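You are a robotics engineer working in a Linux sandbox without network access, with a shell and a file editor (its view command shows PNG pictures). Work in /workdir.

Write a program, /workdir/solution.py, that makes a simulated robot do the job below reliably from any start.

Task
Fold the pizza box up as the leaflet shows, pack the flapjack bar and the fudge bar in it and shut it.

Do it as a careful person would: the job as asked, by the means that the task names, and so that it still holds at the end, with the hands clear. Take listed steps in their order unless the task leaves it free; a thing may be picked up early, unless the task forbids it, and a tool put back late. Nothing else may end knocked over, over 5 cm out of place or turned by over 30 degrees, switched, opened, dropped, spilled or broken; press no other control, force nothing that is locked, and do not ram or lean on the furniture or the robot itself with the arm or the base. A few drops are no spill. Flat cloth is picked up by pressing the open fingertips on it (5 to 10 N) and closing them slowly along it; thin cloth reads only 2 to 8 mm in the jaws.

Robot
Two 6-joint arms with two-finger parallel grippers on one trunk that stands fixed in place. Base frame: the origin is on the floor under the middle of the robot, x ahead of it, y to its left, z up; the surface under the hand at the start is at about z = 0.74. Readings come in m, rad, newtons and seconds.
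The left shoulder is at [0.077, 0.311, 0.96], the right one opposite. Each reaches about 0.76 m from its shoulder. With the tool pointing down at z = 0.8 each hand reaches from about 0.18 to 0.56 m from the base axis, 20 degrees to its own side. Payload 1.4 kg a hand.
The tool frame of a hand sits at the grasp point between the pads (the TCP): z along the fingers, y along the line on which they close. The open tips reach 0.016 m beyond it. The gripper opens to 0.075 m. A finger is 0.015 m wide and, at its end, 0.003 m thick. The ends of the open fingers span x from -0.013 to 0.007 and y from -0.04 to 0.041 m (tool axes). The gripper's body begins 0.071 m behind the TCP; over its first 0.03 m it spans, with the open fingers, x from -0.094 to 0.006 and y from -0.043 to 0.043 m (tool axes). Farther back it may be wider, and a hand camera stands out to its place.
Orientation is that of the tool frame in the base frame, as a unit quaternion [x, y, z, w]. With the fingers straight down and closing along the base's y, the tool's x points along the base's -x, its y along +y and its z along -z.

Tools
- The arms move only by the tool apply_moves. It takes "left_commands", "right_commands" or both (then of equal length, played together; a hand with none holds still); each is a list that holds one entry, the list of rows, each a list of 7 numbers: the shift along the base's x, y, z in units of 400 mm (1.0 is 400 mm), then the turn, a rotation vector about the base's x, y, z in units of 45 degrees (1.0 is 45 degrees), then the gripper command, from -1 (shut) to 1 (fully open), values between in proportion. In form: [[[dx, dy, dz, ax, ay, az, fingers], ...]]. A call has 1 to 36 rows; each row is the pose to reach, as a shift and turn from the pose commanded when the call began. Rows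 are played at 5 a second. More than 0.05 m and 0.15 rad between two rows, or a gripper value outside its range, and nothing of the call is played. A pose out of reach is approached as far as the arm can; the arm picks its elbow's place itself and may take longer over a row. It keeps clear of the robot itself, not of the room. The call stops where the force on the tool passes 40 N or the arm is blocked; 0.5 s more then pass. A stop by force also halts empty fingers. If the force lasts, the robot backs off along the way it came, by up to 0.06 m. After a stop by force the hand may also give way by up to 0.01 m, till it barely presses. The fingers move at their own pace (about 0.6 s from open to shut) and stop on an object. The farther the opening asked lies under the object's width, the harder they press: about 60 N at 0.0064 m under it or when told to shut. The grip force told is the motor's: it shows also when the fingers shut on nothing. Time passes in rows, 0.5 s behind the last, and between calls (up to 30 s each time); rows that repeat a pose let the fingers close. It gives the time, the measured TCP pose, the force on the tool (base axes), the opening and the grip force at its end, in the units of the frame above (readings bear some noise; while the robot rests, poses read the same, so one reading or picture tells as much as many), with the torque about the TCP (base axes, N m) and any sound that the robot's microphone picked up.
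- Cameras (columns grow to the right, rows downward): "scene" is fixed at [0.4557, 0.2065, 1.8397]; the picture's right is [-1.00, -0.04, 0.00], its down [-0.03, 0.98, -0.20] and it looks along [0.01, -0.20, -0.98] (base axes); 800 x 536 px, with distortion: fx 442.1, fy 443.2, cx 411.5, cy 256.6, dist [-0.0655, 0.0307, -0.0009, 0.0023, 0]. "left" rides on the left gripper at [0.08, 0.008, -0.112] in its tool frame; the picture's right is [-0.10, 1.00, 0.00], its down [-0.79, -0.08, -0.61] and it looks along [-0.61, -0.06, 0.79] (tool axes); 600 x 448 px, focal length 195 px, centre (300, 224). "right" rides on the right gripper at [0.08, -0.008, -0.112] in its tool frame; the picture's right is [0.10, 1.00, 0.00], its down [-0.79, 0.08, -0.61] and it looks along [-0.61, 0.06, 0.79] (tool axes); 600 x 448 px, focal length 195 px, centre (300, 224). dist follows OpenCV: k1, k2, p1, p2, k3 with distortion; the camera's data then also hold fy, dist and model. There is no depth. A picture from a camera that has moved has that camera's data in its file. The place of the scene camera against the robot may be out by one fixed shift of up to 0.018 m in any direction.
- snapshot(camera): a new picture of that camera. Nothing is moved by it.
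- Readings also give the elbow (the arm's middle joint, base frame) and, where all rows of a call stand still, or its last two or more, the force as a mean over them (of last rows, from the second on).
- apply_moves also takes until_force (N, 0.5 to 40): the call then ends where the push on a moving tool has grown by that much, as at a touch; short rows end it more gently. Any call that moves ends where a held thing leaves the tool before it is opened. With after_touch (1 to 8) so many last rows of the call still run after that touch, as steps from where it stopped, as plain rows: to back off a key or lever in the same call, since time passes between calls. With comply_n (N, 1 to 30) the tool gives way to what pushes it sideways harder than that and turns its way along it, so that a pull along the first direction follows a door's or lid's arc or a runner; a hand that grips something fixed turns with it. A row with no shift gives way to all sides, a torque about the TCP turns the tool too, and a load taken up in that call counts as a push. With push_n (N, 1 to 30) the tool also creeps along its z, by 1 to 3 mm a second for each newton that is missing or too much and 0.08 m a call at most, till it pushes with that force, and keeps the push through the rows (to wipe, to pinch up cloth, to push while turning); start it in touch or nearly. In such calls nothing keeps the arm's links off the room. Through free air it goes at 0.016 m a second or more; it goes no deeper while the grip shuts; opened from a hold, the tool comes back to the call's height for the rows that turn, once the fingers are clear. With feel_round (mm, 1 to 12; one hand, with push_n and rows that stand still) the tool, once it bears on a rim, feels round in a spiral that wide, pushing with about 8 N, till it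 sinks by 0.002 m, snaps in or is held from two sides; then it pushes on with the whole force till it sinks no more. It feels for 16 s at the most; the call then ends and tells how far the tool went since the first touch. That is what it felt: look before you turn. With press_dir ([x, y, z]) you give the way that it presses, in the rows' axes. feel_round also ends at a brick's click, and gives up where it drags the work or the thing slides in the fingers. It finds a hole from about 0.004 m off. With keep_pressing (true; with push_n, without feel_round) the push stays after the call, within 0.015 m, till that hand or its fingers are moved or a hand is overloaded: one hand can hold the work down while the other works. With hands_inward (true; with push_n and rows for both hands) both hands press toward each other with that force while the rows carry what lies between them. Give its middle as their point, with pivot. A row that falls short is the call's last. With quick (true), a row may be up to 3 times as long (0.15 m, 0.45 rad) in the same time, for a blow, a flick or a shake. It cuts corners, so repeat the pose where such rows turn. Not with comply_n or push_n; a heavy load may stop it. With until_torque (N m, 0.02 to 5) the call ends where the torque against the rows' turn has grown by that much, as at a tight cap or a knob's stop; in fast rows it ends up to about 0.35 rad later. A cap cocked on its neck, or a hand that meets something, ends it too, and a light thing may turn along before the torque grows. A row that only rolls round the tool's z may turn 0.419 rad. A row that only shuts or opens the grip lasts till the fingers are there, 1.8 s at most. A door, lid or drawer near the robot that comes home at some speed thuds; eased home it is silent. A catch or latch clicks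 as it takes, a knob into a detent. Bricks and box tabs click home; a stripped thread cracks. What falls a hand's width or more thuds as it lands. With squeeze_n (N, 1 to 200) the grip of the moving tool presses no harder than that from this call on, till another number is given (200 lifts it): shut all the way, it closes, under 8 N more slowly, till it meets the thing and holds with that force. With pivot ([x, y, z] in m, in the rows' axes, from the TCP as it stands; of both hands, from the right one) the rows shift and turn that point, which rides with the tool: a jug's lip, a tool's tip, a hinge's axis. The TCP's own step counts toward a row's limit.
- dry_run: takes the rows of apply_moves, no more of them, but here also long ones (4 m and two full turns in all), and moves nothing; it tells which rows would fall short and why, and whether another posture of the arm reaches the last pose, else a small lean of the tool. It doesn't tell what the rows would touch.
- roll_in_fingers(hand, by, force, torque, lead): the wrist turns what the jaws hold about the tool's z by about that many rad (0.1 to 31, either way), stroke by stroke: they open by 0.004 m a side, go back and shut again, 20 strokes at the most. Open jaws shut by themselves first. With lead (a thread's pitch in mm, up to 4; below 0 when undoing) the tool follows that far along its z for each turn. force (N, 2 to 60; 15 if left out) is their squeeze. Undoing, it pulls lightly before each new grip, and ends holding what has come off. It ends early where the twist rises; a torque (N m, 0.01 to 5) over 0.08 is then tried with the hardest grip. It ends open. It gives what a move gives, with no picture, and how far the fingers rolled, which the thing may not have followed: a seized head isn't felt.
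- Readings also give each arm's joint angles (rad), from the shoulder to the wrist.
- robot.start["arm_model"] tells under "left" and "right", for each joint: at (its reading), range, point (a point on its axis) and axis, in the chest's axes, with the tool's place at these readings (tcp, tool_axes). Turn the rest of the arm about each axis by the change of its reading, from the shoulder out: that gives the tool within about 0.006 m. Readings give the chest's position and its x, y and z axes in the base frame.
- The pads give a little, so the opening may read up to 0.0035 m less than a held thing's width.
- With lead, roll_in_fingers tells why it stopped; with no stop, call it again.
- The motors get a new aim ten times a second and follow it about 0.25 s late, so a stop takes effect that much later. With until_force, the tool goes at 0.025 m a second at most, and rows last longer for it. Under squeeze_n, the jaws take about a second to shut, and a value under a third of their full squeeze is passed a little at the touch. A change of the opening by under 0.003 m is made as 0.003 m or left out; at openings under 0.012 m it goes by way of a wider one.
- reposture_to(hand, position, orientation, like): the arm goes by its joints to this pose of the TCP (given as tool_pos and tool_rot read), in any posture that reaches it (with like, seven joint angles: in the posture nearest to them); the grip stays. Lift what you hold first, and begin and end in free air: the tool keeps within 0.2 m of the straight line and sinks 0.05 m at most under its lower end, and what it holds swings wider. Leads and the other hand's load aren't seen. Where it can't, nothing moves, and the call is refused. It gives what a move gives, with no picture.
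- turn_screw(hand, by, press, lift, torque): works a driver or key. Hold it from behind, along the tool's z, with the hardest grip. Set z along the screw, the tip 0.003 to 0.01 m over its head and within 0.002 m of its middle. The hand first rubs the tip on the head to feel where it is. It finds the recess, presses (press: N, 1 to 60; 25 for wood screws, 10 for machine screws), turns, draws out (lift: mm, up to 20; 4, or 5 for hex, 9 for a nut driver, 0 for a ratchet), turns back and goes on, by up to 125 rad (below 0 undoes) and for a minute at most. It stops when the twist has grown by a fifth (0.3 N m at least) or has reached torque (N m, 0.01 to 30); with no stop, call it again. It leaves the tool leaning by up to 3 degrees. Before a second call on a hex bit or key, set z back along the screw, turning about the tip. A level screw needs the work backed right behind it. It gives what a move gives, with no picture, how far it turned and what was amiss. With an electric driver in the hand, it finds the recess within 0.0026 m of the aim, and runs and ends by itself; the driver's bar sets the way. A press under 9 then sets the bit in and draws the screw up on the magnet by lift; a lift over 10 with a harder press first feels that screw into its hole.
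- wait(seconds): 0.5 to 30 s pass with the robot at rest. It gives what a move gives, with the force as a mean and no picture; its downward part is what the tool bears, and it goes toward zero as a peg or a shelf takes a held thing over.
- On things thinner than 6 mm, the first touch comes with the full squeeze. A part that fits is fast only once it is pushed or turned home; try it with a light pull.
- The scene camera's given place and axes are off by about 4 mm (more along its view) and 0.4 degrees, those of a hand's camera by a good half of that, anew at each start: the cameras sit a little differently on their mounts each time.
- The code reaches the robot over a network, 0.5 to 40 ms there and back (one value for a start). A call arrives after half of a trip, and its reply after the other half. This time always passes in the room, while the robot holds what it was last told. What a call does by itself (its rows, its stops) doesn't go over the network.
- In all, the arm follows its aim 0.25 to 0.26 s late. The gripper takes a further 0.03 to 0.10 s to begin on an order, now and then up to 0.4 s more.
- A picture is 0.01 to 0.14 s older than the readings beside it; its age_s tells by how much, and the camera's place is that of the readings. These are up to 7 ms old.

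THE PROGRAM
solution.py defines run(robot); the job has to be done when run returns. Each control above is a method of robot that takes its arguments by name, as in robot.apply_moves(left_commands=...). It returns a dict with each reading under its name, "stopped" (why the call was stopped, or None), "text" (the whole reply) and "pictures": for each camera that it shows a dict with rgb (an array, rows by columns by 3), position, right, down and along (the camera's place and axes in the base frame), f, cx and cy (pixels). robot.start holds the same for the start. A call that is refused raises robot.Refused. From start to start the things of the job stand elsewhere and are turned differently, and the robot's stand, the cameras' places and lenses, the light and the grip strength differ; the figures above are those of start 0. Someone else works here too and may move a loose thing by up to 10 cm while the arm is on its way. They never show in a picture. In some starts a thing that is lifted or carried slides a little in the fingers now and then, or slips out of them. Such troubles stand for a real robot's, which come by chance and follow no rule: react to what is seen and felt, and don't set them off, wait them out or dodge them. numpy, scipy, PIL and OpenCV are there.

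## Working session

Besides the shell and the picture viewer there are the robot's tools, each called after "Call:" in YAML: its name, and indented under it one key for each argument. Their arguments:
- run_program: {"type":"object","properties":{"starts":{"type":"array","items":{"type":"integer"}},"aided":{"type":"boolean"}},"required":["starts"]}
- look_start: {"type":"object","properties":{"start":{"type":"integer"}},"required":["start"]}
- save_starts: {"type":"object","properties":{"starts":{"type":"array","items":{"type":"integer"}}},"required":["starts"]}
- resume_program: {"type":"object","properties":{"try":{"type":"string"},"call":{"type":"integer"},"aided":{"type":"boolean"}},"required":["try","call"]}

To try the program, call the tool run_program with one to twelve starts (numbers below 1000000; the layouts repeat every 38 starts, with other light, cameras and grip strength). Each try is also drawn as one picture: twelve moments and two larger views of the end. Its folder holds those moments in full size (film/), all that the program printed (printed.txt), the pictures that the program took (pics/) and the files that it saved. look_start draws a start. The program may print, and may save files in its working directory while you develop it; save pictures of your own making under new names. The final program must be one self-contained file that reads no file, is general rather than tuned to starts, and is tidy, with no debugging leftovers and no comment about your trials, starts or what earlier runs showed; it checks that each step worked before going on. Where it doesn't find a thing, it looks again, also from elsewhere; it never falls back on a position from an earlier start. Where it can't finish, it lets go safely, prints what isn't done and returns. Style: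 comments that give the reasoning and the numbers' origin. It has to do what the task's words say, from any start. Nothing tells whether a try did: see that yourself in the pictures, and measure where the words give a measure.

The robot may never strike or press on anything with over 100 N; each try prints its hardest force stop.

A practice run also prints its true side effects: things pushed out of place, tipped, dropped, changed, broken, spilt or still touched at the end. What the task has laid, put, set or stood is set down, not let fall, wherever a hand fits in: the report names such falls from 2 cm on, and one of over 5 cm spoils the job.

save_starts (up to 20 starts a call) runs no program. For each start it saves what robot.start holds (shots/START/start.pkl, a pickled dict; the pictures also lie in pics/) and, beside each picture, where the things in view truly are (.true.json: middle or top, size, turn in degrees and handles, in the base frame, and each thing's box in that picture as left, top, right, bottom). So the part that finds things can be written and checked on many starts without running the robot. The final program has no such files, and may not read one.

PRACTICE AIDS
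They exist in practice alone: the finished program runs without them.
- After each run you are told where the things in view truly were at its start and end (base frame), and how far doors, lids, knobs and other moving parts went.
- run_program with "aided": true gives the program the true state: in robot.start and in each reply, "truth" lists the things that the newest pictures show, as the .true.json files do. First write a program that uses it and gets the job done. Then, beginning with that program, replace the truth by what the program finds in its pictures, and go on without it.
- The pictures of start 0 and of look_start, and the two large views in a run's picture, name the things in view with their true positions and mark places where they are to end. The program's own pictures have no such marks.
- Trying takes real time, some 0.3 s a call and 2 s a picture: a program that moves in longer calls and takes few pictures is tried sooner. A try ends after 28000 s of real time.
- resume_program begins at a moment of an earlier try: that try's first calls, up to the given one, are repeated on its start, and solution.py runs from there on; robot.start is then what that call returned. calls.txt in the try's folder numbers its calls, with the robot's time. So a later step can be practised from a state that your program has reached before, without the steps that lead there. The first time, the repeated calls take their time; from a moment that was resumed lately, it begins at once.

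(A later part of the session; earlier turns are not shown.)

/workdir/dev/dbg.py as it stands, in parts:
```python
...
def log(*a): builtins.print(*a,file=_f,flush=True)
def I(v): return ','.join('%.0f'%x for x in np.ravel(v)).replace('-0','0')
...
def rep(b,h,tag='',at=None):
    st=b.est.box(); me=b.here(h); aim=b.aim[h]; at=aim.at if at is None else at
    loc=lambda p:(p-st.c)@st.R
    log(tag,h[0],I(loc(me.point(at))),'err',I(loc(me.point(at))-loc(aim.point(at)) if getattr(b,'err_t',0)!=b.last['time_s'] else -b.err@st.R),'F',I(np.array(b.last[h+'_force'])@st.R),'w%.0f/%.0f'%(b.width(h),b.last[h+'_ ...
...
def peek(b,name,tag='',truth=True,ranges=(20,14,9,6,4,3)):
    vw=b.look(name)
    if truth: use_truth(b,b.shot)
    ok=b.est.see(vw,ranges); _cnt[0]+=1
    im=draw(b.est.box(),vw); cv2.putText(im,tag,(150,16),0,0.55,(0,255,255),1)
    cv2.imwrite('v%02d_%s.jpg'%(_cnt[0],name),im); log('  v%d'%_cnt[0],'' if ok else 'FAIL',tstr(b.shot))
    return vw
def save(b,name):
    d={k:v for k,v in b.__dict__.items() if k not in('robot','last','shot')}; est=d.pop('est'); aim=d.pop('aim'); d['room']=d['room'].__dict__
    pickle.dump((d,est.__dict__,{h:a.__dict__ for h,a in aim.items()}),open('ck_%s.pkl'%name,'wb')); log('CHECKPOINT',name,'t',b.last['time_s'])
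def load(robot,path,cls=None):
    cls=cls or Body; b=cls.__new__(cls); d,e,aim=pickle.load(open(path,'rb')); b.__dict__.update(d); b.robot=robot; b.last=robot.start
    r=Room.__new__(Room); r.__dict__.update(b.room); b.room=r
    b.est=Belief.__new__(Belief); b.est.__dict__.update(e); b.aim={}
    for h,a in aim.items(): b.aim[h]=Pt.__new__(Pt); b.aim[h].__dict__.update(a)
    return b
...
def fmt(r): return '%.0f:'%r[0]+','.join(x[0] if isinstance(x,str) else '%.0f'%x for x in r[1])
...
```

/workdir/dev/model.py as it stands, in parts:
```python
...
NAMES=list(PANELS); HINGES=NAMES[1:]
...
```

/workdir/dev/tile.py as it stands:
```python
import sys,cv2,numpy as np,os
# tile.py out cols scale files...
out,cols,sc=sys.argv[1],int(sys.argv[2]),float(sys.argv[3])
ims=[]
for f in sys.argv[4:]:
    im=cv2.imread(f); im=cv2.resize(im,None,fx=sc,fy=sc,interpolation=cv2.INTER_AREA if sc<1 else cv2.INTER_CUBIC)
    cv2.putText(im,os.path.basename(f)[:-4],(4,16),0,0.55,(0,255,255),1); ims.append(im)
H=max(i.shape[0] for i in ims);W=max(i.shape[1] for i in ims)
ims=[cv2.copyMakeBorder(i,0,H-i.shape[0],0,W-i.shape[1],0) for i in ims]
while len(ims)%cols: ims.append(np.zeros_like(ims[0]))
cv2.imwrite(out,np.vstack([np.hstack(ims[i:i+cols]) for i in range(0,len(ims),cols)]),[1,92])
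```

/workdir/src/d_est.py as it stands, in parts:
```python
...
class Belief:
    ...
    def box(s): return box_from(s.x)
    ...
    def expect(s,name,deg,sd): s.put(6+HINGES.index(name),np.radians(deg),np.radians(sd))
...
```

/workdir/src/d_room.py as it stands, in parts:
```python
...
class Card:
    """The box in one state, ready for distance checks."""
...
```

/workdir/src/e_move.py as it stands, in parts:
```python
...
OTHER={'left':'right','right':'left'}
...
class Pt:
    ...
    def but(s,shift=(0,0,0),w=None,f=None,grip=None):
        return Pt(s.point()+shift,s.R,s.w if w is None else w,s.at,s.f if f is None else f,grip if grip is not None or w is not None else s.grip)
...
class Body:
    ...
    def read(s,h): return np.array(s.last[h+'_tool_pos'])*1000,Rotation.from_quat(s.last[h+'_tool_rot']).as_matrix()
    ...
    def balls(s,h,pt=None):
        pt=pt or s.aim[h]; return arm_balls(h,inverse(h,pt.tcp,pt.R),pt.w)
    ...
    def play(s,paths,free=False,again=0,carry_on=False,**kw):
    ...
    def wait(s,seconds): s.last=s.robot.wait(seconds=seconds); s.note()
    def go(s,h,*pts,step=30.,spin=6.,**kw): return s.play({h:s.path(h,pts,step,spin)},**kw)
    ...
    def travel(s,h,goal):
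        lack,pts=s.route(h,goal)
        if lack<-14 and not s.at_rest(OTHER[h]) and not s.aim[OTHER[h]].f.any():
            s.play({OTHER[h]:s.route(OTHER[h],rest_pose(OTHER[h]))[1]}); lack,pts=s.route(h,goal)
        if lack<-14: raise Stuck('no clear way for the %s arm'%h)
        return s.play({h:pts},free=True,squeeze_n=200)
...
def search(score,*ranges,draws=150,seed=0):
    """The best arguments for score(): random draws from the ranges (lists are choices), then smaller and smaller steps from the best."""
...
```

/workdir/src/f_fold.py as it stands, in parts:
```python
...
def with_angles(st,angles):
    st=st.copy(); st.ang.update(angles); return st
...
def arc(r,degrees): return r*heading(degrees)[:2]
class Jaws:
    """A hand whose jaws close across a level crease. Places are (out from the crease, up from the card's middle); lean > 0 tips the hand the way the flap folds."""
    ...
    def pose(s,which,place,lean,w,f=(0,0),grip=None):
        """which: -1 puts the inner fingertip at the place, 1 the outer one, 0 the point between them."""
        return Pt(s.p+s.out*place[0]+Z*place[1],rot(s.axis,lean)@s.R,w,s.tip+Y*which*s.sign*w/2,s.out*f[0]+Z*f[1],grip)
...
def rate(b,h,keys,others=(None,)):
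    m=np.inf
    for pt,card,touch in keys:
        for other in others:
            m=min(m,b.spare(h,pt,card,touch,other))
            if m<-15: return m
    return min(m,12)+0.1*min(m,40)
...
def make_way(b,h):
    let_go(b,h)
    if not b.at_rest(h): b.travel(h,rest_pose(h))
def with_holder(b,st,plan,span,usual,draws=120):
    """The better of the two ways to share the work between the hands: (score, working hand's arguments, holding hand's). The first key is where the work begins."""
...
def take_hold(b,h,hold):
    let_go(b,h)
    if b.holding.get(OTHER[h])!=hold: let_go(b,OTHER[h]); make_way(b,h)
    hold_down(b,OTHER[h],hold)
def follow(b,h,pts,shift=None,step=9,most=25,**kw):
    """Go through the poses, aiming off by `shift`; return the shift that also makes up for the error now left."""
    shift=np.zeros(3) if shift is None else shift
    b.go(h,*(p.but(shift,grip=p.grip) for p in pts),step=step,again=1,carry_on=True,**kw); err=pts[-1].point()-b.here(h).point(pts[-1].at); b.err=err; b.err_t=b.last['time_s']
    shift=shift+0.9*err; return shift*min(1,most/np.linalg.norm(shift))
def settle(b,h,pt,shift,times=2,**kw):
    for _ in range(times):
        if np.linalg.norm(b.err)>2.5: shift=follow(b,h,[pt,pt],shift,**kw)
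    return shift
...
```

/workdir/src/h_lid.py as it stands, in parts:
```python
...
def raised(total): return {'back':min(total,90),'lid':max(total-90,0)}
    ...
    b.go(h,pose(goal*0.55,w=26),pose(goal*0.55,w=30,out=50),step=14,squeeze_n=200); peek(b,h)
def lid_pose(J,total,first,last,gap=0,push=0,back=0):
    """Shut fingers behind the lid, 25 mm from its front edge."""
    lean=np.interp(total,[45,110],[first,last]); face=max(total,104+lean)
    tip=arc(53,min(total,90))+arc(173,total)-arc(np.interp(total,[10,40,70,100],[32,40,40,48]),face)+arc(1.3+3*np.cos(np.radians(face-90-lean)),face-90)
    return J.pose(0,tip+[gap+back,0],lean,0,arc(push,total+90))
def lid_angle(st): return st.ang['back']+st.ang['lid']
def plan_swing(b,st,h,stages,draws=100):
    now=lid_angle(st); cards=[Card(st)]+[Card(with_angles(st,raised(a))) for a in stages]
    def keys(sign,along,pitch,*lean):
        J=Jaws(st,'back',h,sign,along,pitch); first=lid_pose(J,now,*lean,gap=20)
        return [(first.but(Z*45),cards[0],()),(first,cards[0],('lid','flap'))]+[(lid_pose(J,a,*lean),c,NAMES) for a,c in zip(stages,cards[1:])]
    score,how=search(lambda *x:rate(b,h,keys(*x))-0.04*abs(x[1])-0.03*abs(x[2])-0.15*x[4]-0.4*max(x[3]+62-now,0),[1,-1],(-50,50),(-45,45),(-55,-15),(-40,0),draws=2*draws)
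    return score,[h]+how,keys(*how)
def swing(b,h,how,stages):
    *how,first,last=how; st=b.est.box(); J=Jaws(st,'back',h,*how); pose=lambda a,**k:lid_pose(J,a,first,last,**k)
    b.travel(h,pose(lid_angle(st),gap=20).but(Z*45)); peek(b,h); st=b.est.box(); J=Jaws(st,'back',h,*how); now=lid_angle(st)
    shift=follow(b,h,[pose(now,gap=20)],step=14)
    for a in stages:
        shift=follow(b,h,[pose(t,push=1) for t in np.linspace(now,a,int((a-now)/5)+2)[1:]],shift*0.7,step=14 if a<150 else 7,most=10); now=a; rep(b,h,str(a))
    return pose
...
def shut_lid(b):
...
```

```bash
cd /workdir && cat dev/dbg.py dev/e.py dev/off.py dev/ck.py dev/brief.sh dev/show.sh dev/mk.sh; ls runs/058_start26 runs/058_start26/pics; cat runs/058_start26/printed.txt | cut -c1-260 | head -60
```

```text
import pickle,builtins,os,time
np.set_printoptions(suppress=True,linewidth=200,precision=1)
_f=open('out.txt','w')
def log(*a): builtins.print(*a,file=_f,flush=True)
def I(v): return ','.join('%.0f'%x for x in np.ravel(v)).replace('-0','0')
def I1(v): return ','.join('%.1f'%x for x in np.ravel(v))
def tdict(r): return {t['name'].replace('pizza box ',''):t for t in r.get('truth',[])}
def tang(r):
    T=tdict(r); return {n:T[m]['now'] for n,m in TRUE.items() if m in T}
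def truth_state(r):
    T=tdict(r)
    if 'pizza box' not in T: return None
    c=np.array(T['pizza box']['centre'])*1000; a=T['pizza box']['yaw']-90
    st=State([c[0],c[1],740],rot(Z,a),tang(r)); st.tilt=T['pizza box']['tilt']
    A=[];Bq=[]
    for n in('front','back','side+','side-'):
        if TRUE[n] in T: A.append([*PANELS[n][1],0]); Bq.append(np.array(T[TRUE[n]]['pivot'])*1000)
    if len(A)>=3 and st.tilt<1:
        A=np.array(A+[[0,0,0]]);Bq=np.array(Bq+[c]); a=A[:,0]+1j*A[:,1]; b=Bq[:,0]+1j*Bq[:,1]
        th=np.angle(((b-b.mean())*np.conj(a-a.mean())).sum()); cc=b.mean()-a.mean()*np.exp(1j*th)
        st.c[:2]=cc.real,cc.imag; st.R=turn([0,0,th])
    return st
_was={}
def tstr(r):
    st=truth_state(r); out=[]
    for k,v in tang(r).items():
        if abs(v-_was.get(k,0))>=1.5: out.append('%s=%.0f'%(k,v)); _was[k]=v
    if st:
        B=np.r_[st.c[:2],azimuth(st.R[:,0])]
        if (abs(B-_was.get('B',0))>[4,4,2]).any(): out.append('B'+I(B)); _was['B']=B
        if st.tilt: out.append('TILT%s'%st.tilt)
    return ' '.join(out)
def rep(b,h,tag='',at=None):
    st=b.est.box(); me=b.here(h); aim=b.aim[h]; at=aim.at if at is None else at
    loc=lambda p:(p-st.c)@st.R
    log(tag,h[0],I(loc(me.point(at))),'err',I(loc(me.point(at))-loc(aim.point(at)) if getattr(b,'err_t',0)!=b.last['time_s'] else -b.err@st.R),'F',I(np.array(b.last[h+'_force'])@st.R),'w%.0f/%.0f'%(b.width(h),b.last[h+'_finger_force']),'|',tstr(b.last))
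def draw(st,vw,sc=1):
    im=cv2.resize(vw.pic['rgb'][...,::-1],None,fx=sc,fy=sc); A=measure(st,vw,st.frames(),3)
    if A is None: return im
    E,q,n,idx,sil,ppm,d,good=A
    for qq,s,g in zip(q,sil,good): cv2.circle(im,tuple(int(x) for x in (qq+0.5)*sc),1,((255,0,0) if s else (255,255,0)) if g else (0,0,255),-1)
    return im
_STD=('stops so far','stopped in row','time_s','left_','right_','chest','right joints','left joints')
def _note(s):
    s.clicks=getattr(s,'clicks',0)+s.last['text'].count('click')
    x=[l for l in s.last['text'].split('\n') if not l.startswith(_STD)]
    if x or s.last['stopped']: log('   !!',(s.last['stopped'] or '')[11:75],[l.replace('hand out of reach, approached as far as the arm can','OOR')[:130] for l in x])
Body.note=_note
_cnt=[0]
def use_truth(b,r=None,sd=0.5):
    st=truth_state(r or b.last)
    if st is None: return
    for i,v,d in((0,st.c[0],sd),(1,st.c[1],sd),(5,np.radians(azimuth(st.R[:,0])),sd/100)): b.est.put(i,v,d)
    for n,a in tang(r or b.last).items(): b.est.expect(n,a,0.3)
def peek(b,name,tag='',truth=True,ranges=(20,14,9,6,4,3)):
    vw=b.look(name)
    if truth: use_truth(b,b.shot)
    ok=b.est.see(vw,ranges); _cnt[0]+=1
    im=draw(b.est.box(),vw); cv2.putText(im,tag,(150,16),0,0.55,(0,255,255),1)
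    cv2.imwrite('v%02d_%s.jpg'%(_cnt[0],name),im); log('  v%d'%_cnt[0],'' if ok else 'FAIL',tstr(b.shot))
    return vw
def save(b,name):
    d={k:v for k,v in b.__dict__.items() if k not in('robot','last','shot')}; est=d.pop('est'); aim=d.pop('aim'); d['room']=d['room'].__dict__
    pickle.dump((d,est.__dict__,{h:a.__dict__ for h,a in aim.items()}),open('ck_%s.pkl'%name,'wb')); log('CHECKPOINT',name,'t',b.last['time_s'])
def load(robot,path,cls=None):
    cls=cls or Body; b=cls.__new__(cls); d,e,aim=pickle.load(open(path,'rb')); b.__dict__.update(d); b.robot=robot; b.last=robot.start
    r=Room.__new__(Room); r.__dict__.update(b.room); b.room=r
    b.est=Belief.__new__(Belief); b.est.__dict__.update(e); b.aim={}
    for h,a in aim.items(): b.aim[h]=Pt.__new__(Pt); b.aim[h].__dict__.update(a)
    return b
def BP(b,u,v,z=0): st=b.est.box(); return st.c+st.R@[u,v,z]
def axes(h,p,z,y,sign=0):
    z=unit(z); y=unit(y-z*(y@z)); best=None
    for s in ((1,-1) if not sign else (sign,)):
        R=np.array([cross(s*y,z),s*y,z]).T; m=abs(inverse(h,p,R)[5])
        if best is None or m<best[0]: best=(m,R,s)
    return best[1],best[2]
def lean(d,deg): return -Z*np.cos(np.radians(deg))+unit(d)*np.sin(np.radians(deg))
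def calib(b,h,u=0,v=0):
    p=BP(b,u,v,110); az=azimuth(p-shoulder(h)); r=np.linalg.norm((p-shoulder(h))[:2]); t=np.clip((r-380)/5,0,40)
    b.go(h,Pt(p,pointing(az,t,-35),75),free=True); peek(b,h,ranges=(30,20,12,8,5,4,3))
    b.go(h,Pt(p-30*Z,pointing(az,t+5,35),75),free=True); peek(b,h)
def away(b,h):
    p=b.aim[h].point(); q=shoulder(h)+heading(SIDE[h]*0)*260; q[2]=930
    b.go(h,b.aim[h].but(Z*max(0,860-p[2]),f=(0,0,0)),Pt(q,pointing(0),b.aim[h].w),free=True)
LAY=pickle.load(open('/workdir/dev/layouts.pkl','rb')); LAY[14]['edge']=(0,175); LAY[29]['edge']=(-45,172); LAY[34]['edge']=(-45,122); LAY[27]['edge']=(-45,125)
def aided(robot):
    b=Body(robot); L=LAY[int(os.getcwd().split('start')[-1])%38]; b.room=Room(L['edge'],L['leaf'],dict(L['bars']))
    b.est.x[:2]=L['box'][:2]; b.est.x[5]=np.radians(L['box'][2]); use_truth(b)
    for h in HANDS: b.travel(h,rest_pose(h))
    return b
def fmt(r): return '%.0f:'%r[0]+','.join(x[0] if isinstance(x,str) else '%.0f'%x for x in r[1])
def calib(b,h,u=0,v=0):
    p=BP(b,u,v,110); az=azimuth(p-shoulder(h)); r=np.linalg.norm((p-shoulder(h))[:2]); t=np.clip((r-380)/5,0,40)
    b.travel(h,Pt(p,pointing(az,t,-35),75)); peek(b,h,ranges=(30,20,12,8,5,4,3))
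    b.travel(h,Pt(p-30*Z,pointing(az,t+5,35),75)); peek(b,h)
def run(robot):
    b=load(robot,'/workdir/runs/057_start26/ck_packed.pkl'); b.room.bars['fudge']=(561,194,79)
    make_way(b,'left'); peek(b,'scene'); b.est.expect('back',17,1); b.est.expect('lid',-3,1)
    shut_lid(b)
import pickle,glob,json,sys,time
exec(''.join(open(f).read() for f in sorted(glob.glob('/workdir/src/[a-y]_*.py'))))
np.set_printoptions(suppress=True,linewidth=200,precision=1)
I=lambda v:','.join('%.0f'%x for x in np.ravel(v))
LAY=pickle.load(open('/workdir/dev/layouts.pkl','rb')); LAY[14]['edge']=(0,175); LAY[29]['edge']=(-45,172); LAY[34]['edge']=(-45,122); LAY[27]['edge']=(-45,125)
class R0: pass
def body(k):
    r=R0(); r.start=pickle.load(open(f'/workdir/shots/{k}/start.pkl','rb')); b=Body(r); L=LAY[k]; b.room=Room(L['edge'],L['leaf'],dict(L['bars']))
    b.est.x[:2]=L['box'][:2]; b.est.x[5]=np.radians(L['box'][2]); b.aim={h:rest_pose(h) for h in HANDS}; return b
def fmt(r): return '%.0f:'%r[0]+','.join(x[0] if isinstance(x,str) else '%.0f'%x for x in r[1])
import sys,re,glob
d=sorted(glob.glob('/workdir/runs/%s_*'%sys.argv[1]))
for r in d:
    calls=[l.split() for l in open(r+'/calls.txt')]; out=[]
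    for n,t in re.findall(r'CHECKPOINT (\S+) t ([\d.]+)',open(r+'/out.txt').read()):
        out.append('%s=%s'%(n,[c[0] for c in calls if c[0].isdigit() and abs(float(c[1])-float(t))<0.06][-1]))
    print(r.split('/')[-1],*out)
cd /workdir; for d in runs/$1_*; do echo "== ${d##*start}"; grep -v '^  v[0-9]* *$' $d/out.txt; grep -A3 Error $d/printed.txt | tail -2; done
# show.sh [cols scale pattern]: log and pictures of the newest run
cd /workdir; d=$(ls -d runs/* | tail -1); cat $d/out.txt; tail -5 $d/printed.txt | cut -c1-300; f=$(ls $d/v*.jpg 2>/dev/null | tail -n ${3:-6}); [ -n "$f" ] && python3 dev/tile.py view/a.jpg ${1:-3} ${2:-0.8} $f
cd /workdir; cat src/[a-y]_*.py dev/dbg.py dev/e.py > solution.py; python3 -c "import ast;ast.parse(open('solution.py').read())"
runs/058_start26:
calls.txt
ck_152.pkl
film
film.png
out.txt
pics
printed.txt
solution.py
v01_scene.jpg
v02_left.jpg
v03_right.jpg
v04_left.jpg
v05_left.jpg
v06_left.jpg
v07_left.jpg

runs/058_start26/pics:
453_left.json
453_left.png
455_scene.json
455_scene.png
457_left.json
457_left.png
463_right.json
463_right.png
472_left.json
472_left.png
487_left.json
487_left.png
492_left.json
492_left.png
494_left.json
494_left.png
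```

```bash
cd /workdir && cat runs/058_start26/out.txt | cut -c1-200; python3 dev/tile.py view/a.jpg 3 0.8 runs/058_start26/v0[1-6]*.jpg; ls start0/pics; ls view
```

```text
  v1  front=90 top=80 inner=99 back=25 lid=-2 flap=36 side+=89 side-=89 bear+=95 bear-=97 wing+=92 wing-=90 B410,-126,90
shut -2:r,-1,-2,-7,-43,-40 0,6,-6,54
  v2  fear+=90 fear-=90
rim l 97,3,53 err 5,-1,-2 F -3,-6,10 w3/1 | 
  v3  
40 r -245,-3,110 err 4,0,1 F -4,-6,0 w0/36 | back=13 lid=-4
70 r -157,-4,176 err 2,-1,1 F -3,-4,0 w0/37 | 
110 r -52,-1,172 err 0,2,-1 F -1,-4,1 w0/36 | 
138 r -1,-2,138 err -2,1,-1 F -1,1,1 w0/36 | 
152 r 18,-3,111 err 0,0,-3 F -1,-1,1 w0/36 | 
tuck 13:1,1,-4,-30
  v4  
CHECKPOINT 152 t 933.1
   !!  ["left OOR: row 11 (row 11: the arm can't take that pose from this posture; short by 0.008 m and 0.0 rad)"]
on l -16,-3,172 err 265,-4,62 F 4,3,1 w0/41 | 
stop r -96,-2,28 err 0,0,-2 F -1,-2,-1 w0/36 | 
   !!  ["left OOR: row 1 (row 1: the arm can't take that pose from this posture; short by 0.004 m and 0.0 rad)"]
167,88 l -20,-4,171 err 238,-5,50 F 2,2,1 w0/41 | 
   !!  ["left OOR: row 4 (row 4: the arm can't take that pose from this posture; short by 0.004 m and 0.0 rad)"]
   !!  ["left OOR: row 8 (row 8: the arm can't take that pose from this posture; short by 0.003 m and 0.0 rad)"]
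24,114 l 30,-5,123 err -40,-6,26 F -4,-5,-1 w0/41 | 
17,114 l 51,-5,104 err -23,-6,28 F -2,-1,1 w0/41 | 
9,110 l 53,-8,89 err -24,-9,36 F -1,0,2 w0/41 | 
  v5  
home l 73,-6,39 err 11,-7,-16 F 0,-1,3 w0/41 | 
held l 73,-6,39 err 11,-7,-16 F 0,-1,3 w0/41 | 
  v6  
  v7  
000_left.json
000_left.png
000_right.json
000_right.png
000_scene.json
000_scene.png
a.jpg
a.png
m0.jpg
m1.jpg
m2.jpg
m3.jpg
tmpl.png
```

View /workdir/view/a.jpg

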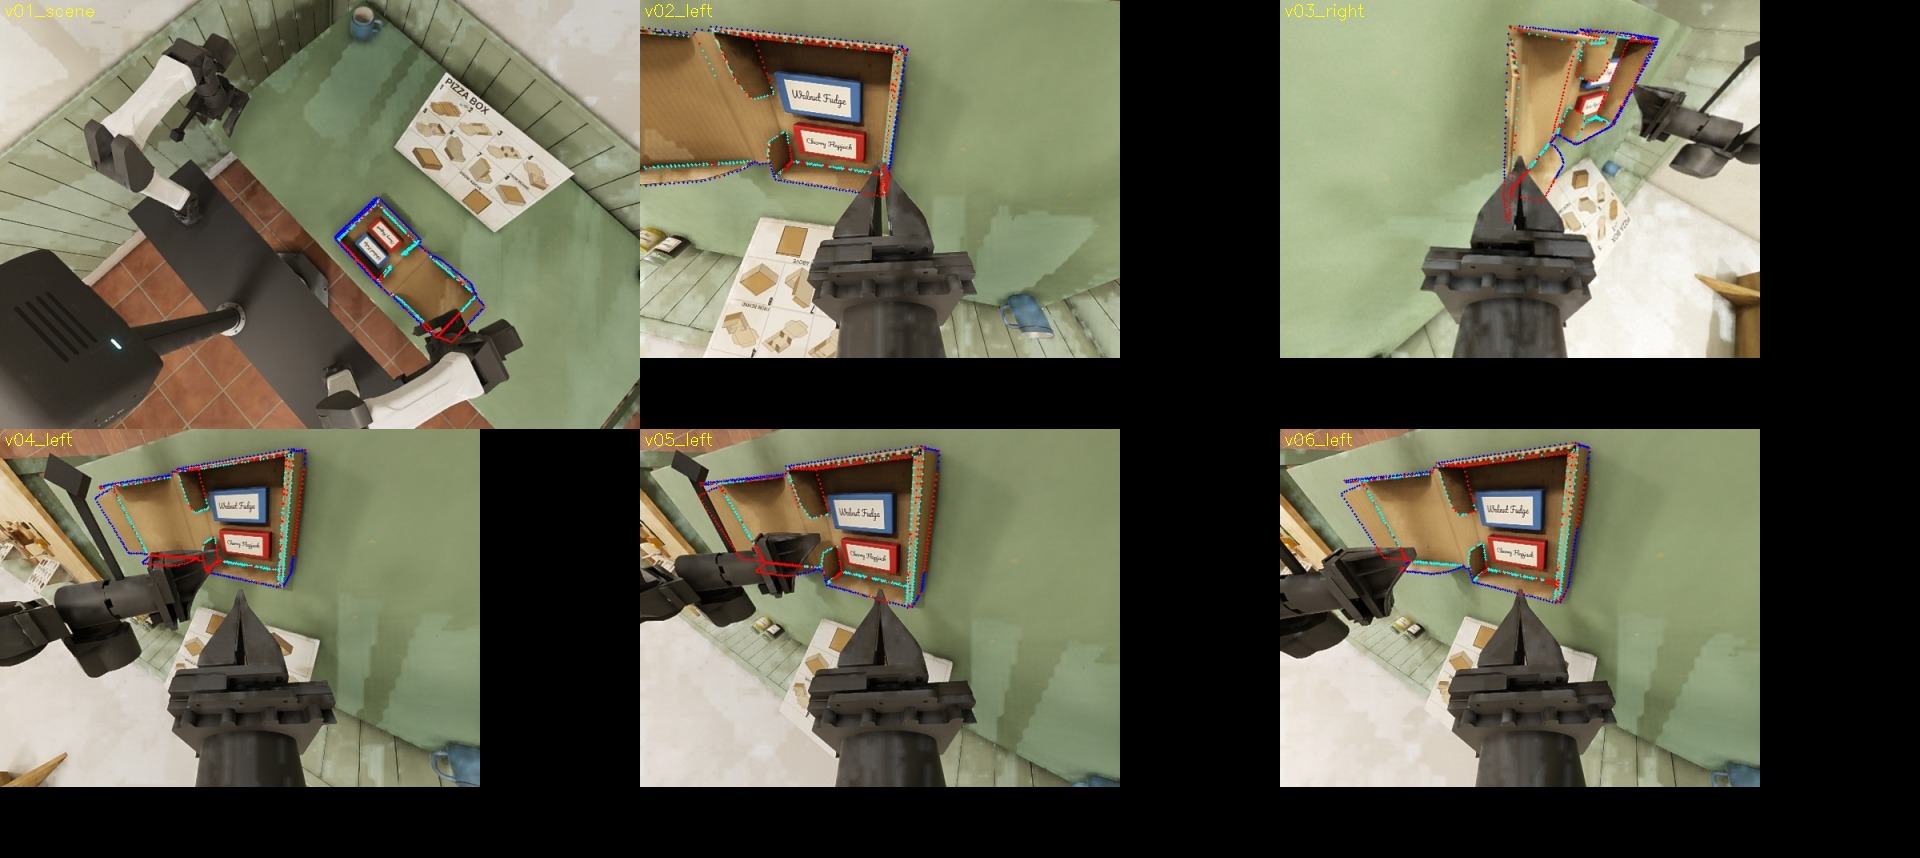

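View /workdir/start0/pics/000_scene.png

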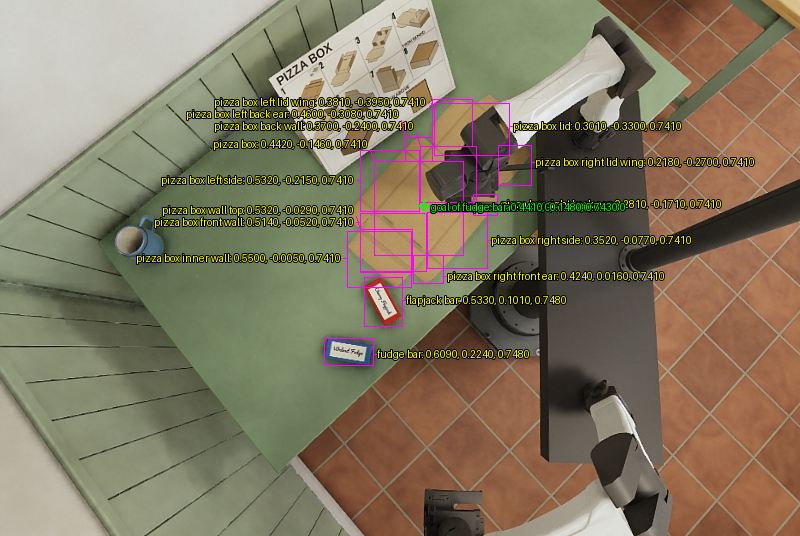

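```bash
cd /workdir && python3 - <<'E'
s=open('src/h_lid.py').read()
s=s.replace("""    return J.pose(0,tip+[gap+back,0],lean,0,arc(push,total+90))""","""    return J.pose(0,(tip[0]+gap+back,max(tip[1],5)),lean,0,arc(push,total+90))
def overhang(st): return 38+45*max(np.cos(np.radians(lid_angle(st)+st.ang['flap'])),0)""")
s=s.replace("first=lid_pose(J,now,*lean,gap=20)\n        return [(first.but(Z*45),cards[0],()),(first,cards[0],('lid','flap'))]","first=lid_pose(J,now-6,*lean,gap=overhang(st))\n        return [(first.but(Z*65),cards[0],()),(first,cards[0],())]")
s=s.replace("b.travel(h,pose(lid_angle(st),gap=20).but(Z*45));","b.travel(h,pose(lid_angle(st)-6,gap=overhang(st)).but(Z*65));")
s=s.replace("now=lid_angle(st)\n    shift=follow(b,h,[pose(now,gap=20)],step=14)","now=lid_angle(st)-6\n    shift=follow(b,h,[pose(now,gap=overhang(st))],step=14); shift=follow(b,h,[pose(now)],shift*0.7,step=10); rep(b,h,'under')")
open('src/h_lid.py','w').write(s)
E
cat > dev/e.py <<'E'
def run(robot):
    b=load(robot,'/workdir/runs/057_start26/ck_packed.pkl'); b.room.bars['fudge']=(410,-126,0);  b.room.bars['flapjack']=(410,-126,0)
    make_way(b,'left'); peek(b,'scene')
    shut_lid(b)
E
sh dev/mk.sh
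```

```text
(no output)
```

Call:
resume_program:
  try: "057_start26"
  call: 394
  aided: true

```text
start 26: the program ran to its end; ended at 987 s after 38 calls; force stops 0; side effects: stall box lid is still touched; picture: runs/059_start26/film.png
truly, at the start (base frame, m): pizza box middle [0.404, -0.175, 0.741], turned 175.0 degrees; flapjack bar middle [0.431, 0.183, 0.748], turned 121.0 degrees; pizza box inside top [0.404, -0.176, 0.743], turned 175.0 degrees; fudge bar middle [0.575, 0.191, 0.748], turned 79.0 degrees; pizza box right side middle [0.292, -0.164, 0.741], turned to -0.0 degrees (shut 90.0, open 0.0); pizza box right front ear middle [0.303, -0.047, 0.741], turned to -0.0 degrees (shut 90.0, open 0.0); pizza box right back ear middle [0.281, -0.281, 0.741], turned to 0.0 degrees (shut 90.0, open 0.0); pizza box front wall middle [0.416, -0.057, 0.741], turned to -0.0 degrees (shut 90.0, open 0.0); pizza box wall top middle [0.419, -0.027, 0.741], turned to -0.0 degrees (shut 90.0, open 0.0); pizza box back wall middle [0.393, -0.292, 0.741], turned to -0.0 degrees (shut 90.0, open 0.0); pizza box inner wall middle [0.421, 0.002, 0.741], turned to -0.0 degrees (shut 90.0, open 0.0); pizza box left side middle [0.517, -0.185, 0.741], turned to 0.0 degrees (shut 90.0, open 0.0); pizza box left front ear middle [0.528, -0.068, 0.741], turned to -0.0 degrees (shut 90.0, open 0.0); pizza box right lid wing middle [0.28, -0.399, 0.741], turned to 0.0 degrees (shut 90.0, open 0.0); pizza box left back ear middle [0.506, -0.302, 0.741], turned to 0.0 degrees (shut 90.0, open 0.0); pizza box lid middle [0.382, -0.405, 0.741], turned to 0.0 degrees (shut 90.0, open 0.0)
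truly, at the end (base frame, m): pizza box middle [0.41, -0.117, 0.741], turned 179.0 degrees; flapjack bar middle [0.443, -0.121, 0.751], turned 89.0 degrees; pizza box inside top [0.41, -0.118, 0.743], turned 179.0 degrees; fudge bar middle [0.379, -0.126, 0.751], turned 89.0 degrees; pizza box lid middle [0.409, -0.245, 0.871], turned to 33.0 degrees (shut 90.0, open 0.0); pizza box right lid wing middle [0.328, -0.224, 0.875], turned to 91.7 degrees (shut 90.0, open 0.0); pizza box left lid wing middle [0.491, -0.226, 0.875], turned to 89.8 degrees (shut 90.0, open 0.0); pizza box wall top middle [0.411, -0.028, 0.795], turned to 80.1 degrees (shut 90.0, open 0.0); pizza box lid flap middle [0.409, -0.233, 0.97], turned to 55.4 degrees (shut 90.0, open 0.0); pizza box back wall middle [0.409, -0.224, 0.763], turned to 53.4 degrees (shut 90.0, open 0.0); pizza box inner wall middle [0.411, -0.032, 0.77], turned to 99.0 degrees (shut 90.0, open 0.0); pizza box front wall middle [0.411, -0.025, 0.768], turned to 89.5 degrees (shut 90.0, open 0.0); pizza box right back ear middle [0.351, -0.202, 0.769], turned to 94.0 degrees (shut 90.0, open 0.0); pizza box left back ear middle [0.467, -0.203, 0.769], turned to 94.0 degrees (shut 90.0, open 0.0); pizza box right front ear middle [0.354, -0.028, 0.769], turned to 89.6 degrees (shut 90.0, open 0.0); pizza box left side middle [0.497, -0.118, 0.768], turned to 88.8 degrees (shut 90.0, open 0.0)
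truly, parts that move: pizza box right side turns from 90 (shut) to 0 (open) degrees: -0 at the start, -0 to 88.9 on the way, 88.8 at the end; pizza box right front ear turns from 90 (shut) to 0 (open) degrees: -0 at the start, -0 to 89.6 on the way, 89.6 at the end; pizza box right back ear turns from 90 (shut) to 0 (open) degrees: 0 at the start, 0 to 95.2 on the way, 94 at the end; pizza box front wall turns from 90 (shut) to 0 (open) degrees: -0 at the start, -0 to 89.6 on the way, 89.5 at the end; pizza box wall top turns from 90 (shut) to 0 (open) degrees: -0 at the start, -0 to 80.2 on the way, 80.1 at the end; pizza box back wall turns from 90 (shut) to 0 (open) degrees: -0 at the start, -0 to 90.7 on the way, 53.4 at the end; pizza box inner wall turns from 90 (shut) to 0 (open) degrees: -0 at the start, -0 to 99 on the way, 99 at the end; pizza box left side turns from 90 (shut) to 0 (open) degrees: 0 at the start, 0 to 88.9 on the way, 88.8 at the end
```

```bash
cd /workdir && sh dev/show.sh 3 0.8 6
```

```text
  v1  front=90 top=80 inner=99 back=25 lid=-2 flap=36 side+=89 side-=89 bear+=95 bear-=97 wing+=92 wing-=90 B410,-126,90
shut 18:r,-1,2,-20,-40,-40 0,6,-6,54
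  v2  
rim l 97,2,54 err 5,-1,-1 F 1,1,9 w3/1 | 
  v3  
under r -295,3,35 err 1,1,-2 F -4,-3,-1 w0/36 | 
40 r -249,1,111 err 2,-1,2 F -2,0,-1 w0/36 | back=40 lid=0 flap=43
70 r -158,1,175 err 1,-1,0 F -2,-3,-1 w0/37 | back=66 lid=5
110 r -54,2,172 err -3,0,-1 F -2,-3,0 w0/36 | back=91 lid=17
138 r 0,2,139 err 0,0,0 F -1,-2,3 w0/36 | lid=47
152 r 18,2,113 err 0,0,0 F -1,-1,3 w0/37 | lid=62 flap=36
tuck 13:1,0,-3,-30
  v4  
CHECKPOINT 152 t 935.6
on l 92,0,126 err -1,0,1 F 0,0,3 w0/41 | flap=44
stop r -96,2,30 err 0,0,0 F -1,-1,-1 w0/36 | flap=51
25,88 l 78,1,105 err -4,1,3 F 5,4,2 w0/41 | back=86 lid=66 flap=84
24,114 l 54,7,110 err -16,7,14 F 5,8,0 w0/41 | back=66 lid=37 flap=59 bear-=94 B410,-118,90
17,114 l 57,-1,101 err -17,-1,25 F -1,0,2 w0/42 | flap=56
9,110 l 59,-1,79 err -18,-1,26 F -1,0,2 w0/41 | 
  v5  
home l 69,1,34 err 16,1,-21 F 0,0,3 w0/41 | 
held l 69,1,33 err 16,1,-22 F 0,1,3 w0/41 | 
  v6  back=54 lid=33
  v7  fear+=90
```

```bash
cd /workdir && python3 - <<'E'
s=open('src/h_lid.py').read()
s=s[:s.index('def lid_pose')]+'''def lid_pose(J,total,lean,gap=0,push=0):
    """Shut fingers behind the lid: under its front edge at first, then sliding down to its middle."""
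    face=max(total,104+lean)
    tip=arc(53,min(total,90))+arc(173,total)-arc(np.interp(total,[10,40,70,115],[32,40,42,93]),face)+arc(1.3+3*np.cos(np.radians(face-90-lean)),face-90)
    return J.pose(0,(tip[0]+gap,max(tip[1],5)),lean,0,arc(push,total+90))
def overhang(st): return 38+45*max(np.cos(np.radians(lid_angle(st)+st.ang['flap'])),0)
def lid_angle(st): return st.ang['back']+st.ang['lid']
def plan_swing(b,st,h,stages,draws=100):
    now=lid_angle(st); cards=[Card(st)]+[Card(with_angles(st,raised(a))) for a in stages]
    def keys(sign,along,pitch,lean):
        J=Jaws(st,'back',h,sign,along,pitch); first=lid_pose(J,now-6,lean,gap=overhang(st))
        return [(first.but(Z*65),cards[0],()),(first,cards[0],())]+[(lid_pose(J,a,lean),c,NAMES) for a,c in zip(stages,cards[1:])]
    score,how=search(lambda *x:rate(b,h,keys(*x))-0.1*abs(x[1])-0.03*abs(x[2])-0.3*abs(x[3]+40),[1,-1],(-30,30),(-45,45),(-48,-32),draws=2*draws)
    return score,[h]+how,keys(*how)
def tuck_pose(J,rise,flap,arm,gap=0,push=0):
    """Shut fingers on the flap's outer face, `arm` from its crease, while the lid stands `rise` degrees above level."""
    tip=[-183.2,53]+arc(173,rise)+arc(arm,rise-flap)+arc(3.8+gap,rise-flap+90)
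    return J.pose(0,tip,-16,0,arc(-push,rise-flap+90))
def plan_tuck(b,st,h,others,draws=150):
    now=st.ang['flap']; stages=((21,now,34),(21,111,29),(11,101,29)); cards=[Card(with_angles(st,{**raised(180-e),'flap':a})) for e,a,_ in stages]
    def score(sign,along,pitch):
        J=Jaws(st,'front',h,sign,along,pitch)
        keys=[(tuck_pose(J,*stages[0],gap=25),cards[0],())]+[(tuck_pose(J,*a),c,('flap','lid','top','inner','front')) for a,c in zip(stages,cards)]
        return rate(b,h,keys,others)-0.15*abs(along)-0.05*abs(pitch)
    return search(score,[1,-1],(-25,25),(-45,45),draws=draws)
def shut_lid(b):
    st=b.est.box()
    r=with_holder(b,st,lambda h:plan_swing(b,st,h,(70,115,138)),None,'right'); log('shut',fmt(r),I(r[2] or 0)); _,(*how,lean),hold=r; h=how[0]; g=OTHER[h]; take_hold(b,h,hold)
    st=b.est.box(); b.travel(h,lid_pose(Jaws(st,'back',*how),lid_angle(st)-6,lean,gap=overhang(st)).but(Z*65)); peek(b,h)
    st=b.est.box(); K=Jaws(st,'back',*how); now=lid_angle(st)-6; pose=lambda a,**k:lid_pose(K,a,lean,**k)
    shift=follow(b,h,[pose(now,gap=overhang(st))],step=14); shift=follow(b,h,[pose(now)],shift*0.7,step=10); rep(b,h,'under')
    for a in(40,70,115,138,159):
        if a>150: b.holding.pop(g); pt=b.aim[g].but(f=(0,0,0)); b.go(g,pt,pt.but(st.R@[15,0,10]),pt.but(st.R@[60,0,40]),step=20)
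        shift=follow(b,h,[pose(t,push=1) for t in np.linspace(now,a,int((a-now)/5)+2)[1:]],shift*0.7,step=14 if a<150 else 7,most=10); now=a; rep(b,h,str(a))
    for n,a in raised(159).items(): b.est.expect(n,a,2)
    st=b.est.box(); r=plan_tuck(b,st,g,[b.balls(h),b.balls(h,pose(170))]); log('tuck',fmt(r))
    b.travel(g,tuck_pose(Jaws(st,'front',g,*r[1]),21,st.ang['flap'],34,gap=30)); peek(b,g); b.x=(how,lean,shift,r[1]); save(b,'159'); tuck(b)
def tuck(b):
    how,lean,lid_shift,jaws=b.x; h=how[0]; g=OTHER[h]; st=b.est.box(); J=Jaws(st,'front',g,*jaws); K=Jaws(st,'back',*how); rise=180-lid_angle(st); now=st.ang['flap']
    pt=tuck_pose(J,rise,now,34,gap=6); shift=settle(b,g,pt,follow(b,g,[pt],step=12)); rep(b,g,'on')
    def pose(t): return tuck_pose(J,rise,now+(rise+90-now)*t,34-5*t,gap=-3*t,push=0.5+2.5*t)
    for t in(0.5,1):
        shift=follow(b,g,[pose(k) for k in np.linspace(t-0.5,t,4)],shift*0.8,step=5,most=10); rep(b,g,str(t))
    steps=np.linspace(rise,11,6)[1:]
    b.play({g:[tuck_pose(J,e,e+90,29,gap=-3,push=3).but(shift) for e in steps],h:[lid_pose(K,180-e,lean,push=2).but(lid_shift) for e in steps]},again=1); rep(b,g,'in'); rep(b,h,'in')
    b.go(h,lid_pose(K,174,lean,push=3).but(lid_shift),step=3); rep(b,h,'deeper')
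    b.go(g,tuck_pose(J,11,101,29,gap=6).but(Z*3),tuck_pose(J,11,101,29,gap=40).but(Z*40),step=10); peek(b,g)
    pt=lid_pose(K,180,lean,push=9).but(lid_shift); b.go(h,pt,pt,pt,step=3,again=1); rep(b,h,'home'); b.wait(4); rep(b,h,'held')
    b.go(h,lid_pose(K,178,lean),lid_pose(K,178,lean).but(Z*70),step=10); peek(b,h); b.wait(20); peek(b,g)
'''
open('src/h_lid.py','w').write(s)
E
sh dev/mk.sh
```

```text
(no output)
```

Call:
resume_program:
  try: "057_start26"
  call: 394
  aided: true

```text
start 26: the program ran to its end; ended at 974 s after 33 calls; force stops 0; side effects: none; picture: runs/060_start26/film.png
truly, at the start (base frame, m): pizza box middle [0.404, -0.175, 0.741], turned 175.0 degrees; flapjack bar middle [0.431, 0.183, 0.748], turned 121.0 degrees; pizza box inside top [0.404, -0.176, 0.743], turned 175.0 degrees; fudge bar middle [0.575, 0.191, 0.748], turned 79.0 degrees; pizza box right side middle [0.292, -0.164, 0.741], turned to -0.0 degrees (shut 90.0, open 0.0); pizza box right front ear middle [0.303, -0.047, 0.741], turned to -0.0 degrees (shut 90.0, open 0.0); pizza box right back ear middle [0.281, -0.281, 0.741], turned to 0.0 degrees (shut 90.0, open 0.0); pizza box front wall middle [0.416, -0.057, 0.741], turned to -0.0 degrees (shut 90.0, open 0.0); pizza box wall top middle [0.419, -0.027, 0.741], turned to -0.0 degrees (shut 90.0, open 0.0); pizza box back wall middle [0.393, -0.292, 0.741], turned to -0.0 degrees (shut 90.0, open 0.0); pizza box inner wall middle [0.421, 0.002, 0.741], turned to -0.0 degrees (shut 90.0, open 0.0); pizza box left side middle [0.517, -0.185, 0.741], turned to 0.0 degrees (shut 90.0, open 0.0); pizza box left front ear middle [0.528, -0.068, 0.741], turned to -0.0 degrees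 (shut 90.0, open 0.0); pizza box right lid wing middle [0.28, -0.399, 0.741], turned to 0.0 degrees (shut 90.0, open 0.0); pizza box left back ear middle [0.506, -0.302, 0.741], turned to 0.0 degrees (shut 90.0, open 0.0); pizza box lid middle [0.382, -0.405, 0.741], turned to 0.0 degrees (shut 90.0, open 0.0)
truly, at the end (base frame, m): pizza box middle [0.41, -0.125, 0.741], turned 180.0 degrees; pizza box inside top [0.41, -0.127, 0.743], turned 180.0 degrees; pizza box wall top middle [0.41, -0.037, 0.795], turned to 80.1 degrees (shut 90.0, open 0.0); pizza box lid middle [0.41, -0.132, 0.791], turned to 94.0 degrees (shut 90.0, open 0.0); pizza box front wall middle [0.41, -0.033, 0.768], turned to 89.6 degrees (shut 90.0, open 0.0); pizza box inner wall middle [0.41, -0.041, 0.77], turned to 99.0 degrees (shut 90.0, open 0.0); pizza box lid flap middle [0.41, -0.045, 0.766], turned to 85.9 degrees (shut 90.0, open 0.0); pizza box right front ear middle [0.353, -0.037, 0.768], turned to 89.6 degrees (shut 90.0, open 0.0); pizza box back wall middle [0.409, -0.218, 0.768], turned to 88.0 degrees (shut 90.0, open 0.0); pizza box right lid wing middle [0.328, -0.129, 0.771], turned to 91.1 degrees (shut 90.0, open 0.0); pizza box right back ear middle [0.352, -0.213, 0.768], turned to 90.6 degrees (shut 90.0, open 0.0); pizza box right side middle [0.323, -0.125, 0.768], turned to 89.6 degrees (shut 90.0, open 0.0); pizza box left side middle [0.497, -0.126, 0.768], turned to 89.6 degrees (shut 90.0, open 0.0); leaflet middle [0.783, -0.148, 0.873], turned -87.0 degrees
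truly, parts that move: pizza box right side turns from 90 (shut) to 0 (open) degrees: -0 at the start, -0 to 89.6 on the way, 89.6 at the end; pizza box right front ear turns from 90 (shut) to 0 (open) degrees: -0 at the start, -0 to 89.6 on the way, 89.6 at the end; pizza box right back ear turns from 90 (shut) to 0 (open) degrees: 0 at the start, 0 to 95.2 on the way, 90.6 at the end; pizza box front wall turns from 90 (shut) to 0 (open) degrees: -0 at the start, -0 to 89.6 on the way, 89.6 at the end; pizza box wall top turns from 90 (shut) to 0 (open) degrees: -0 at the start, -0 to 80.2 on the way, 80.1 at the end; pizza box back wall turns from 90 (shut) to 0 (open) degrees: -0 at the start, -0 to 90.7 on the way, 88 at the end; pizza box inner wall turns from 90 (shut) to 0 (open) degrees: -0 at the start, -0 to 99 on the way, 99 at the end; pizza box left side turns from 90 (shut) to 0 (open) degrees: 0 at the start, 0 to 89.6 on the way, 89.6 at the end
```

```bash
cd /workdir && sh dev/show.sh 2 0.8 4
```

```text
  v1  front=90 top=80 inner=99 back=25 lid=-2 flap=36 side+=89 side-=89 bear+=95 bear-=97 wing+=92 wing-=90 B410,-126,90
shut 13:r,-1,-0,-17,-40 0,7,-1,48
  v2  fear+=90
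rim l 95,2,54 err 3,-1,-1 F 0,1,9 w3/1 | 
  v3  
under r -294,0,33 err 2,1,-4 F -4,-3,-1 w0/37 | 
40 r -248,-1,112 err 2,0,3 F -3,-3,-1 w0/37 | back=40 lid=0 flap=43
70 r -158,-2,172 err 0,-1,0 F -3,-4,0 w0/36 | back=66 lid=5
115 r -65,-2,128 err -5,-1,0 F -3,-1,3 w0/36 | back=91 lid=20
138 r -36,-1,109 err -3,-1,1 F -4,0,4 w0/36 | lid=45
159 r -17,-1,83 err 0,-1,0 F -2,-1,3 w0/36 | lid=69 flap=38
tuck 14:1,-0,-5
  v4  
CHECKPOINT 159 t 933.3
on l 106,0,112 err -1,0,0 F -2,-4,0 w0/41 | 
0.5 l 92,1,95 err 1,1,5 F 7,6,0 w0/41 | flap=61
1 l 74,2,91 err 3,2,7 F 9,8,-1 w0/41 | back=86 lid=75 flap=93 bear+=91 bear-=91
in l 78,1,63 err 0,1,14 F 1,1,1 w0/41 | lid=84 flap=99 bear+=89 bear-=89
in r -14,-2,69 err -4,-4,0 F -3,-1,4 w0/37 | 
deeper r -13,-2,63 err -4,-4,1 F -2,0,5 w0/36 | lid=88 flap=90
  v5  
home r -12,-2,52 err -4,-4,-1 F -2,2,12 w0/37 | back=89 lid=93 flap=86
held r -12,-2,52 err -4,-4,-1 F -1,1,12 w0/36 | 
  v6  
  v7  
```

View /workdir/view/a.jpg

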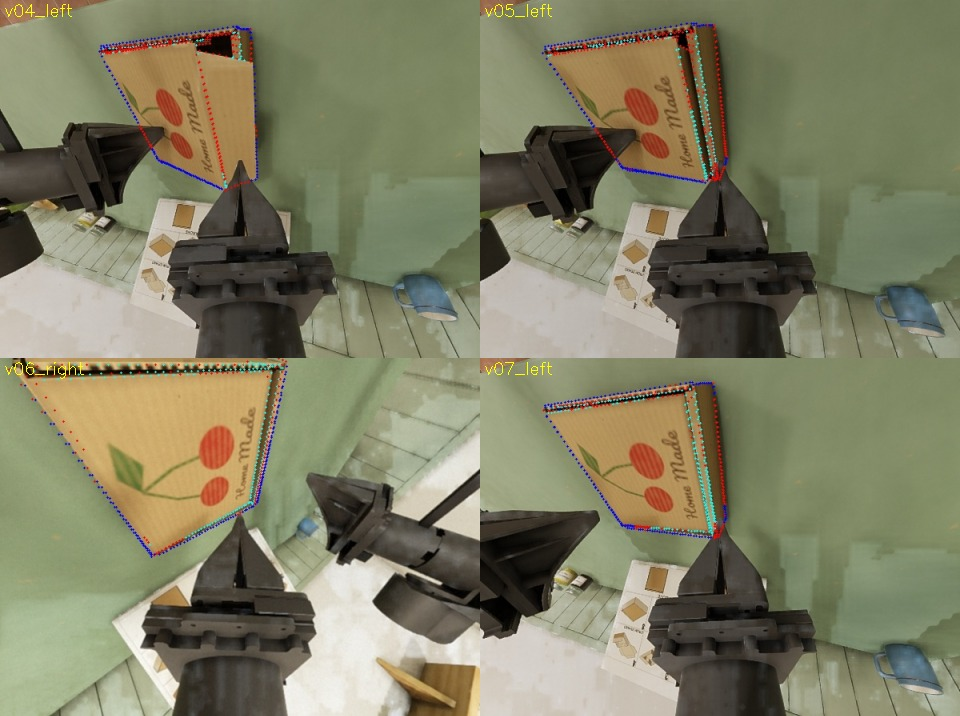

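```bash
cd /workdir && grep -n -A14 '^wing[+-]' runs/053_start26/out.txt | grep -v ' v[0-9]* *$' | cut -c1-130 | head -50; echo ======; grep -A22 '^wing[+-]' runs/056_start26/out.txt | grep -v ' v[0-9]* *$' | cut -c1-130 | head -40
```

```text
======
wing- 13:r,1,-248,0
catch r -250,-65,1 err -2,-5,1 F -3,-6,17 w58/10 | 
d13 50,36,54 r -251,-64,-4 err -3,5,-1 F 0,5,20 w37/0 | 
catch r -251,-61,1 err -3,-2,1 F -2,-5,18 w65/8 | 
d21 50,32,60 r -252,-57,-4 err -4,5,-1 F 1,5,22 w41/0 | wing-=12 B404,-139,91
d24 70,36,57 r -254,-62,-1 err -6,-4,2 F 1,3,22 w50/1 | wing-=51
  v9  wing-=24
d26 110,43,38 r -255,-72,3 err -7,-16,7 F 1,1,16 w39/10 | wing-=67 B399,-139,88
  v10  wing-=40
push wing- 3:r,-1,-245,3,-7 hold -105,-12,38,-14,-48
hold l -106,-10,-4 err -1,2,-7 F 7,6,21 w0/41 | B401,-146,88
pushed r -248,-92,36 err -3,-28,7 F -1,-9,4 w0/38 | wing-=77
settled r -247,-74,21 err -2,-24,9 F 1,-6,7 w0/39 | wing-=104
held r -247,-74,21 err -3,-37,14 F 0,-6,7 w0/38 | 
  v12  wing-=60 B405,-150,86
wing+ -6:r,-1,-285,-40
catch r -283,62,-2 err 2,3,-2 F 3,8,30 w65/15 | 
d20 50,31,60 r -283,62,0 err 2,1,3 F -1,-1,19 w50/0 | wing+=15
d24 70,33,57 r -281,66,-1 err 4,8,2 F -3,-2,15 w44/0 | wing+=22
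d26 110,46,38 r -279,73,0 err 6,16,4 F -2,-1,13 w32/0 | wing+=27
d28 110,35,35 r -281,78,4 err 4,24,8 F -4,2,16 w40/13 | wing+=49
  v17  wing+=30
d29 110,32,35 r -280,78,4 err 5,25,7 F -3,1,15 w38/10 | wing+=65 B408,-145,87
  v18  wing+=38
d32 110,32,37 r -281,70,1 err 4,20,4 F -3,0,17 w32/0 | wing+=83
  v19  wing+=44
push wing+ 0:r,-1,-244,-0,-6 hold -143,65,38,16,-85
   !!  ["left OOR: row 10 (row 10: the arm would meet the robot's body; short by 0.006 m and 0.017 rad)"]
hold l -145,68,-4 err -3,3,-6 F 4,3,14 w0/41 | B409,-150,88
   !!  ['the left forearm leant on something, up to 16 N']
   !!  ['the left forearm leant on something, up to 16 N']
pushed r -252,83,22 err -7,20,-7 F -1,10,6 w0/41 | side+=92 wing+=49 B388,-138,100
settled r -252,68,7 err -8,18,-5 F -4,6,1 w0/41 | wing+=24 B374,-128,109
```

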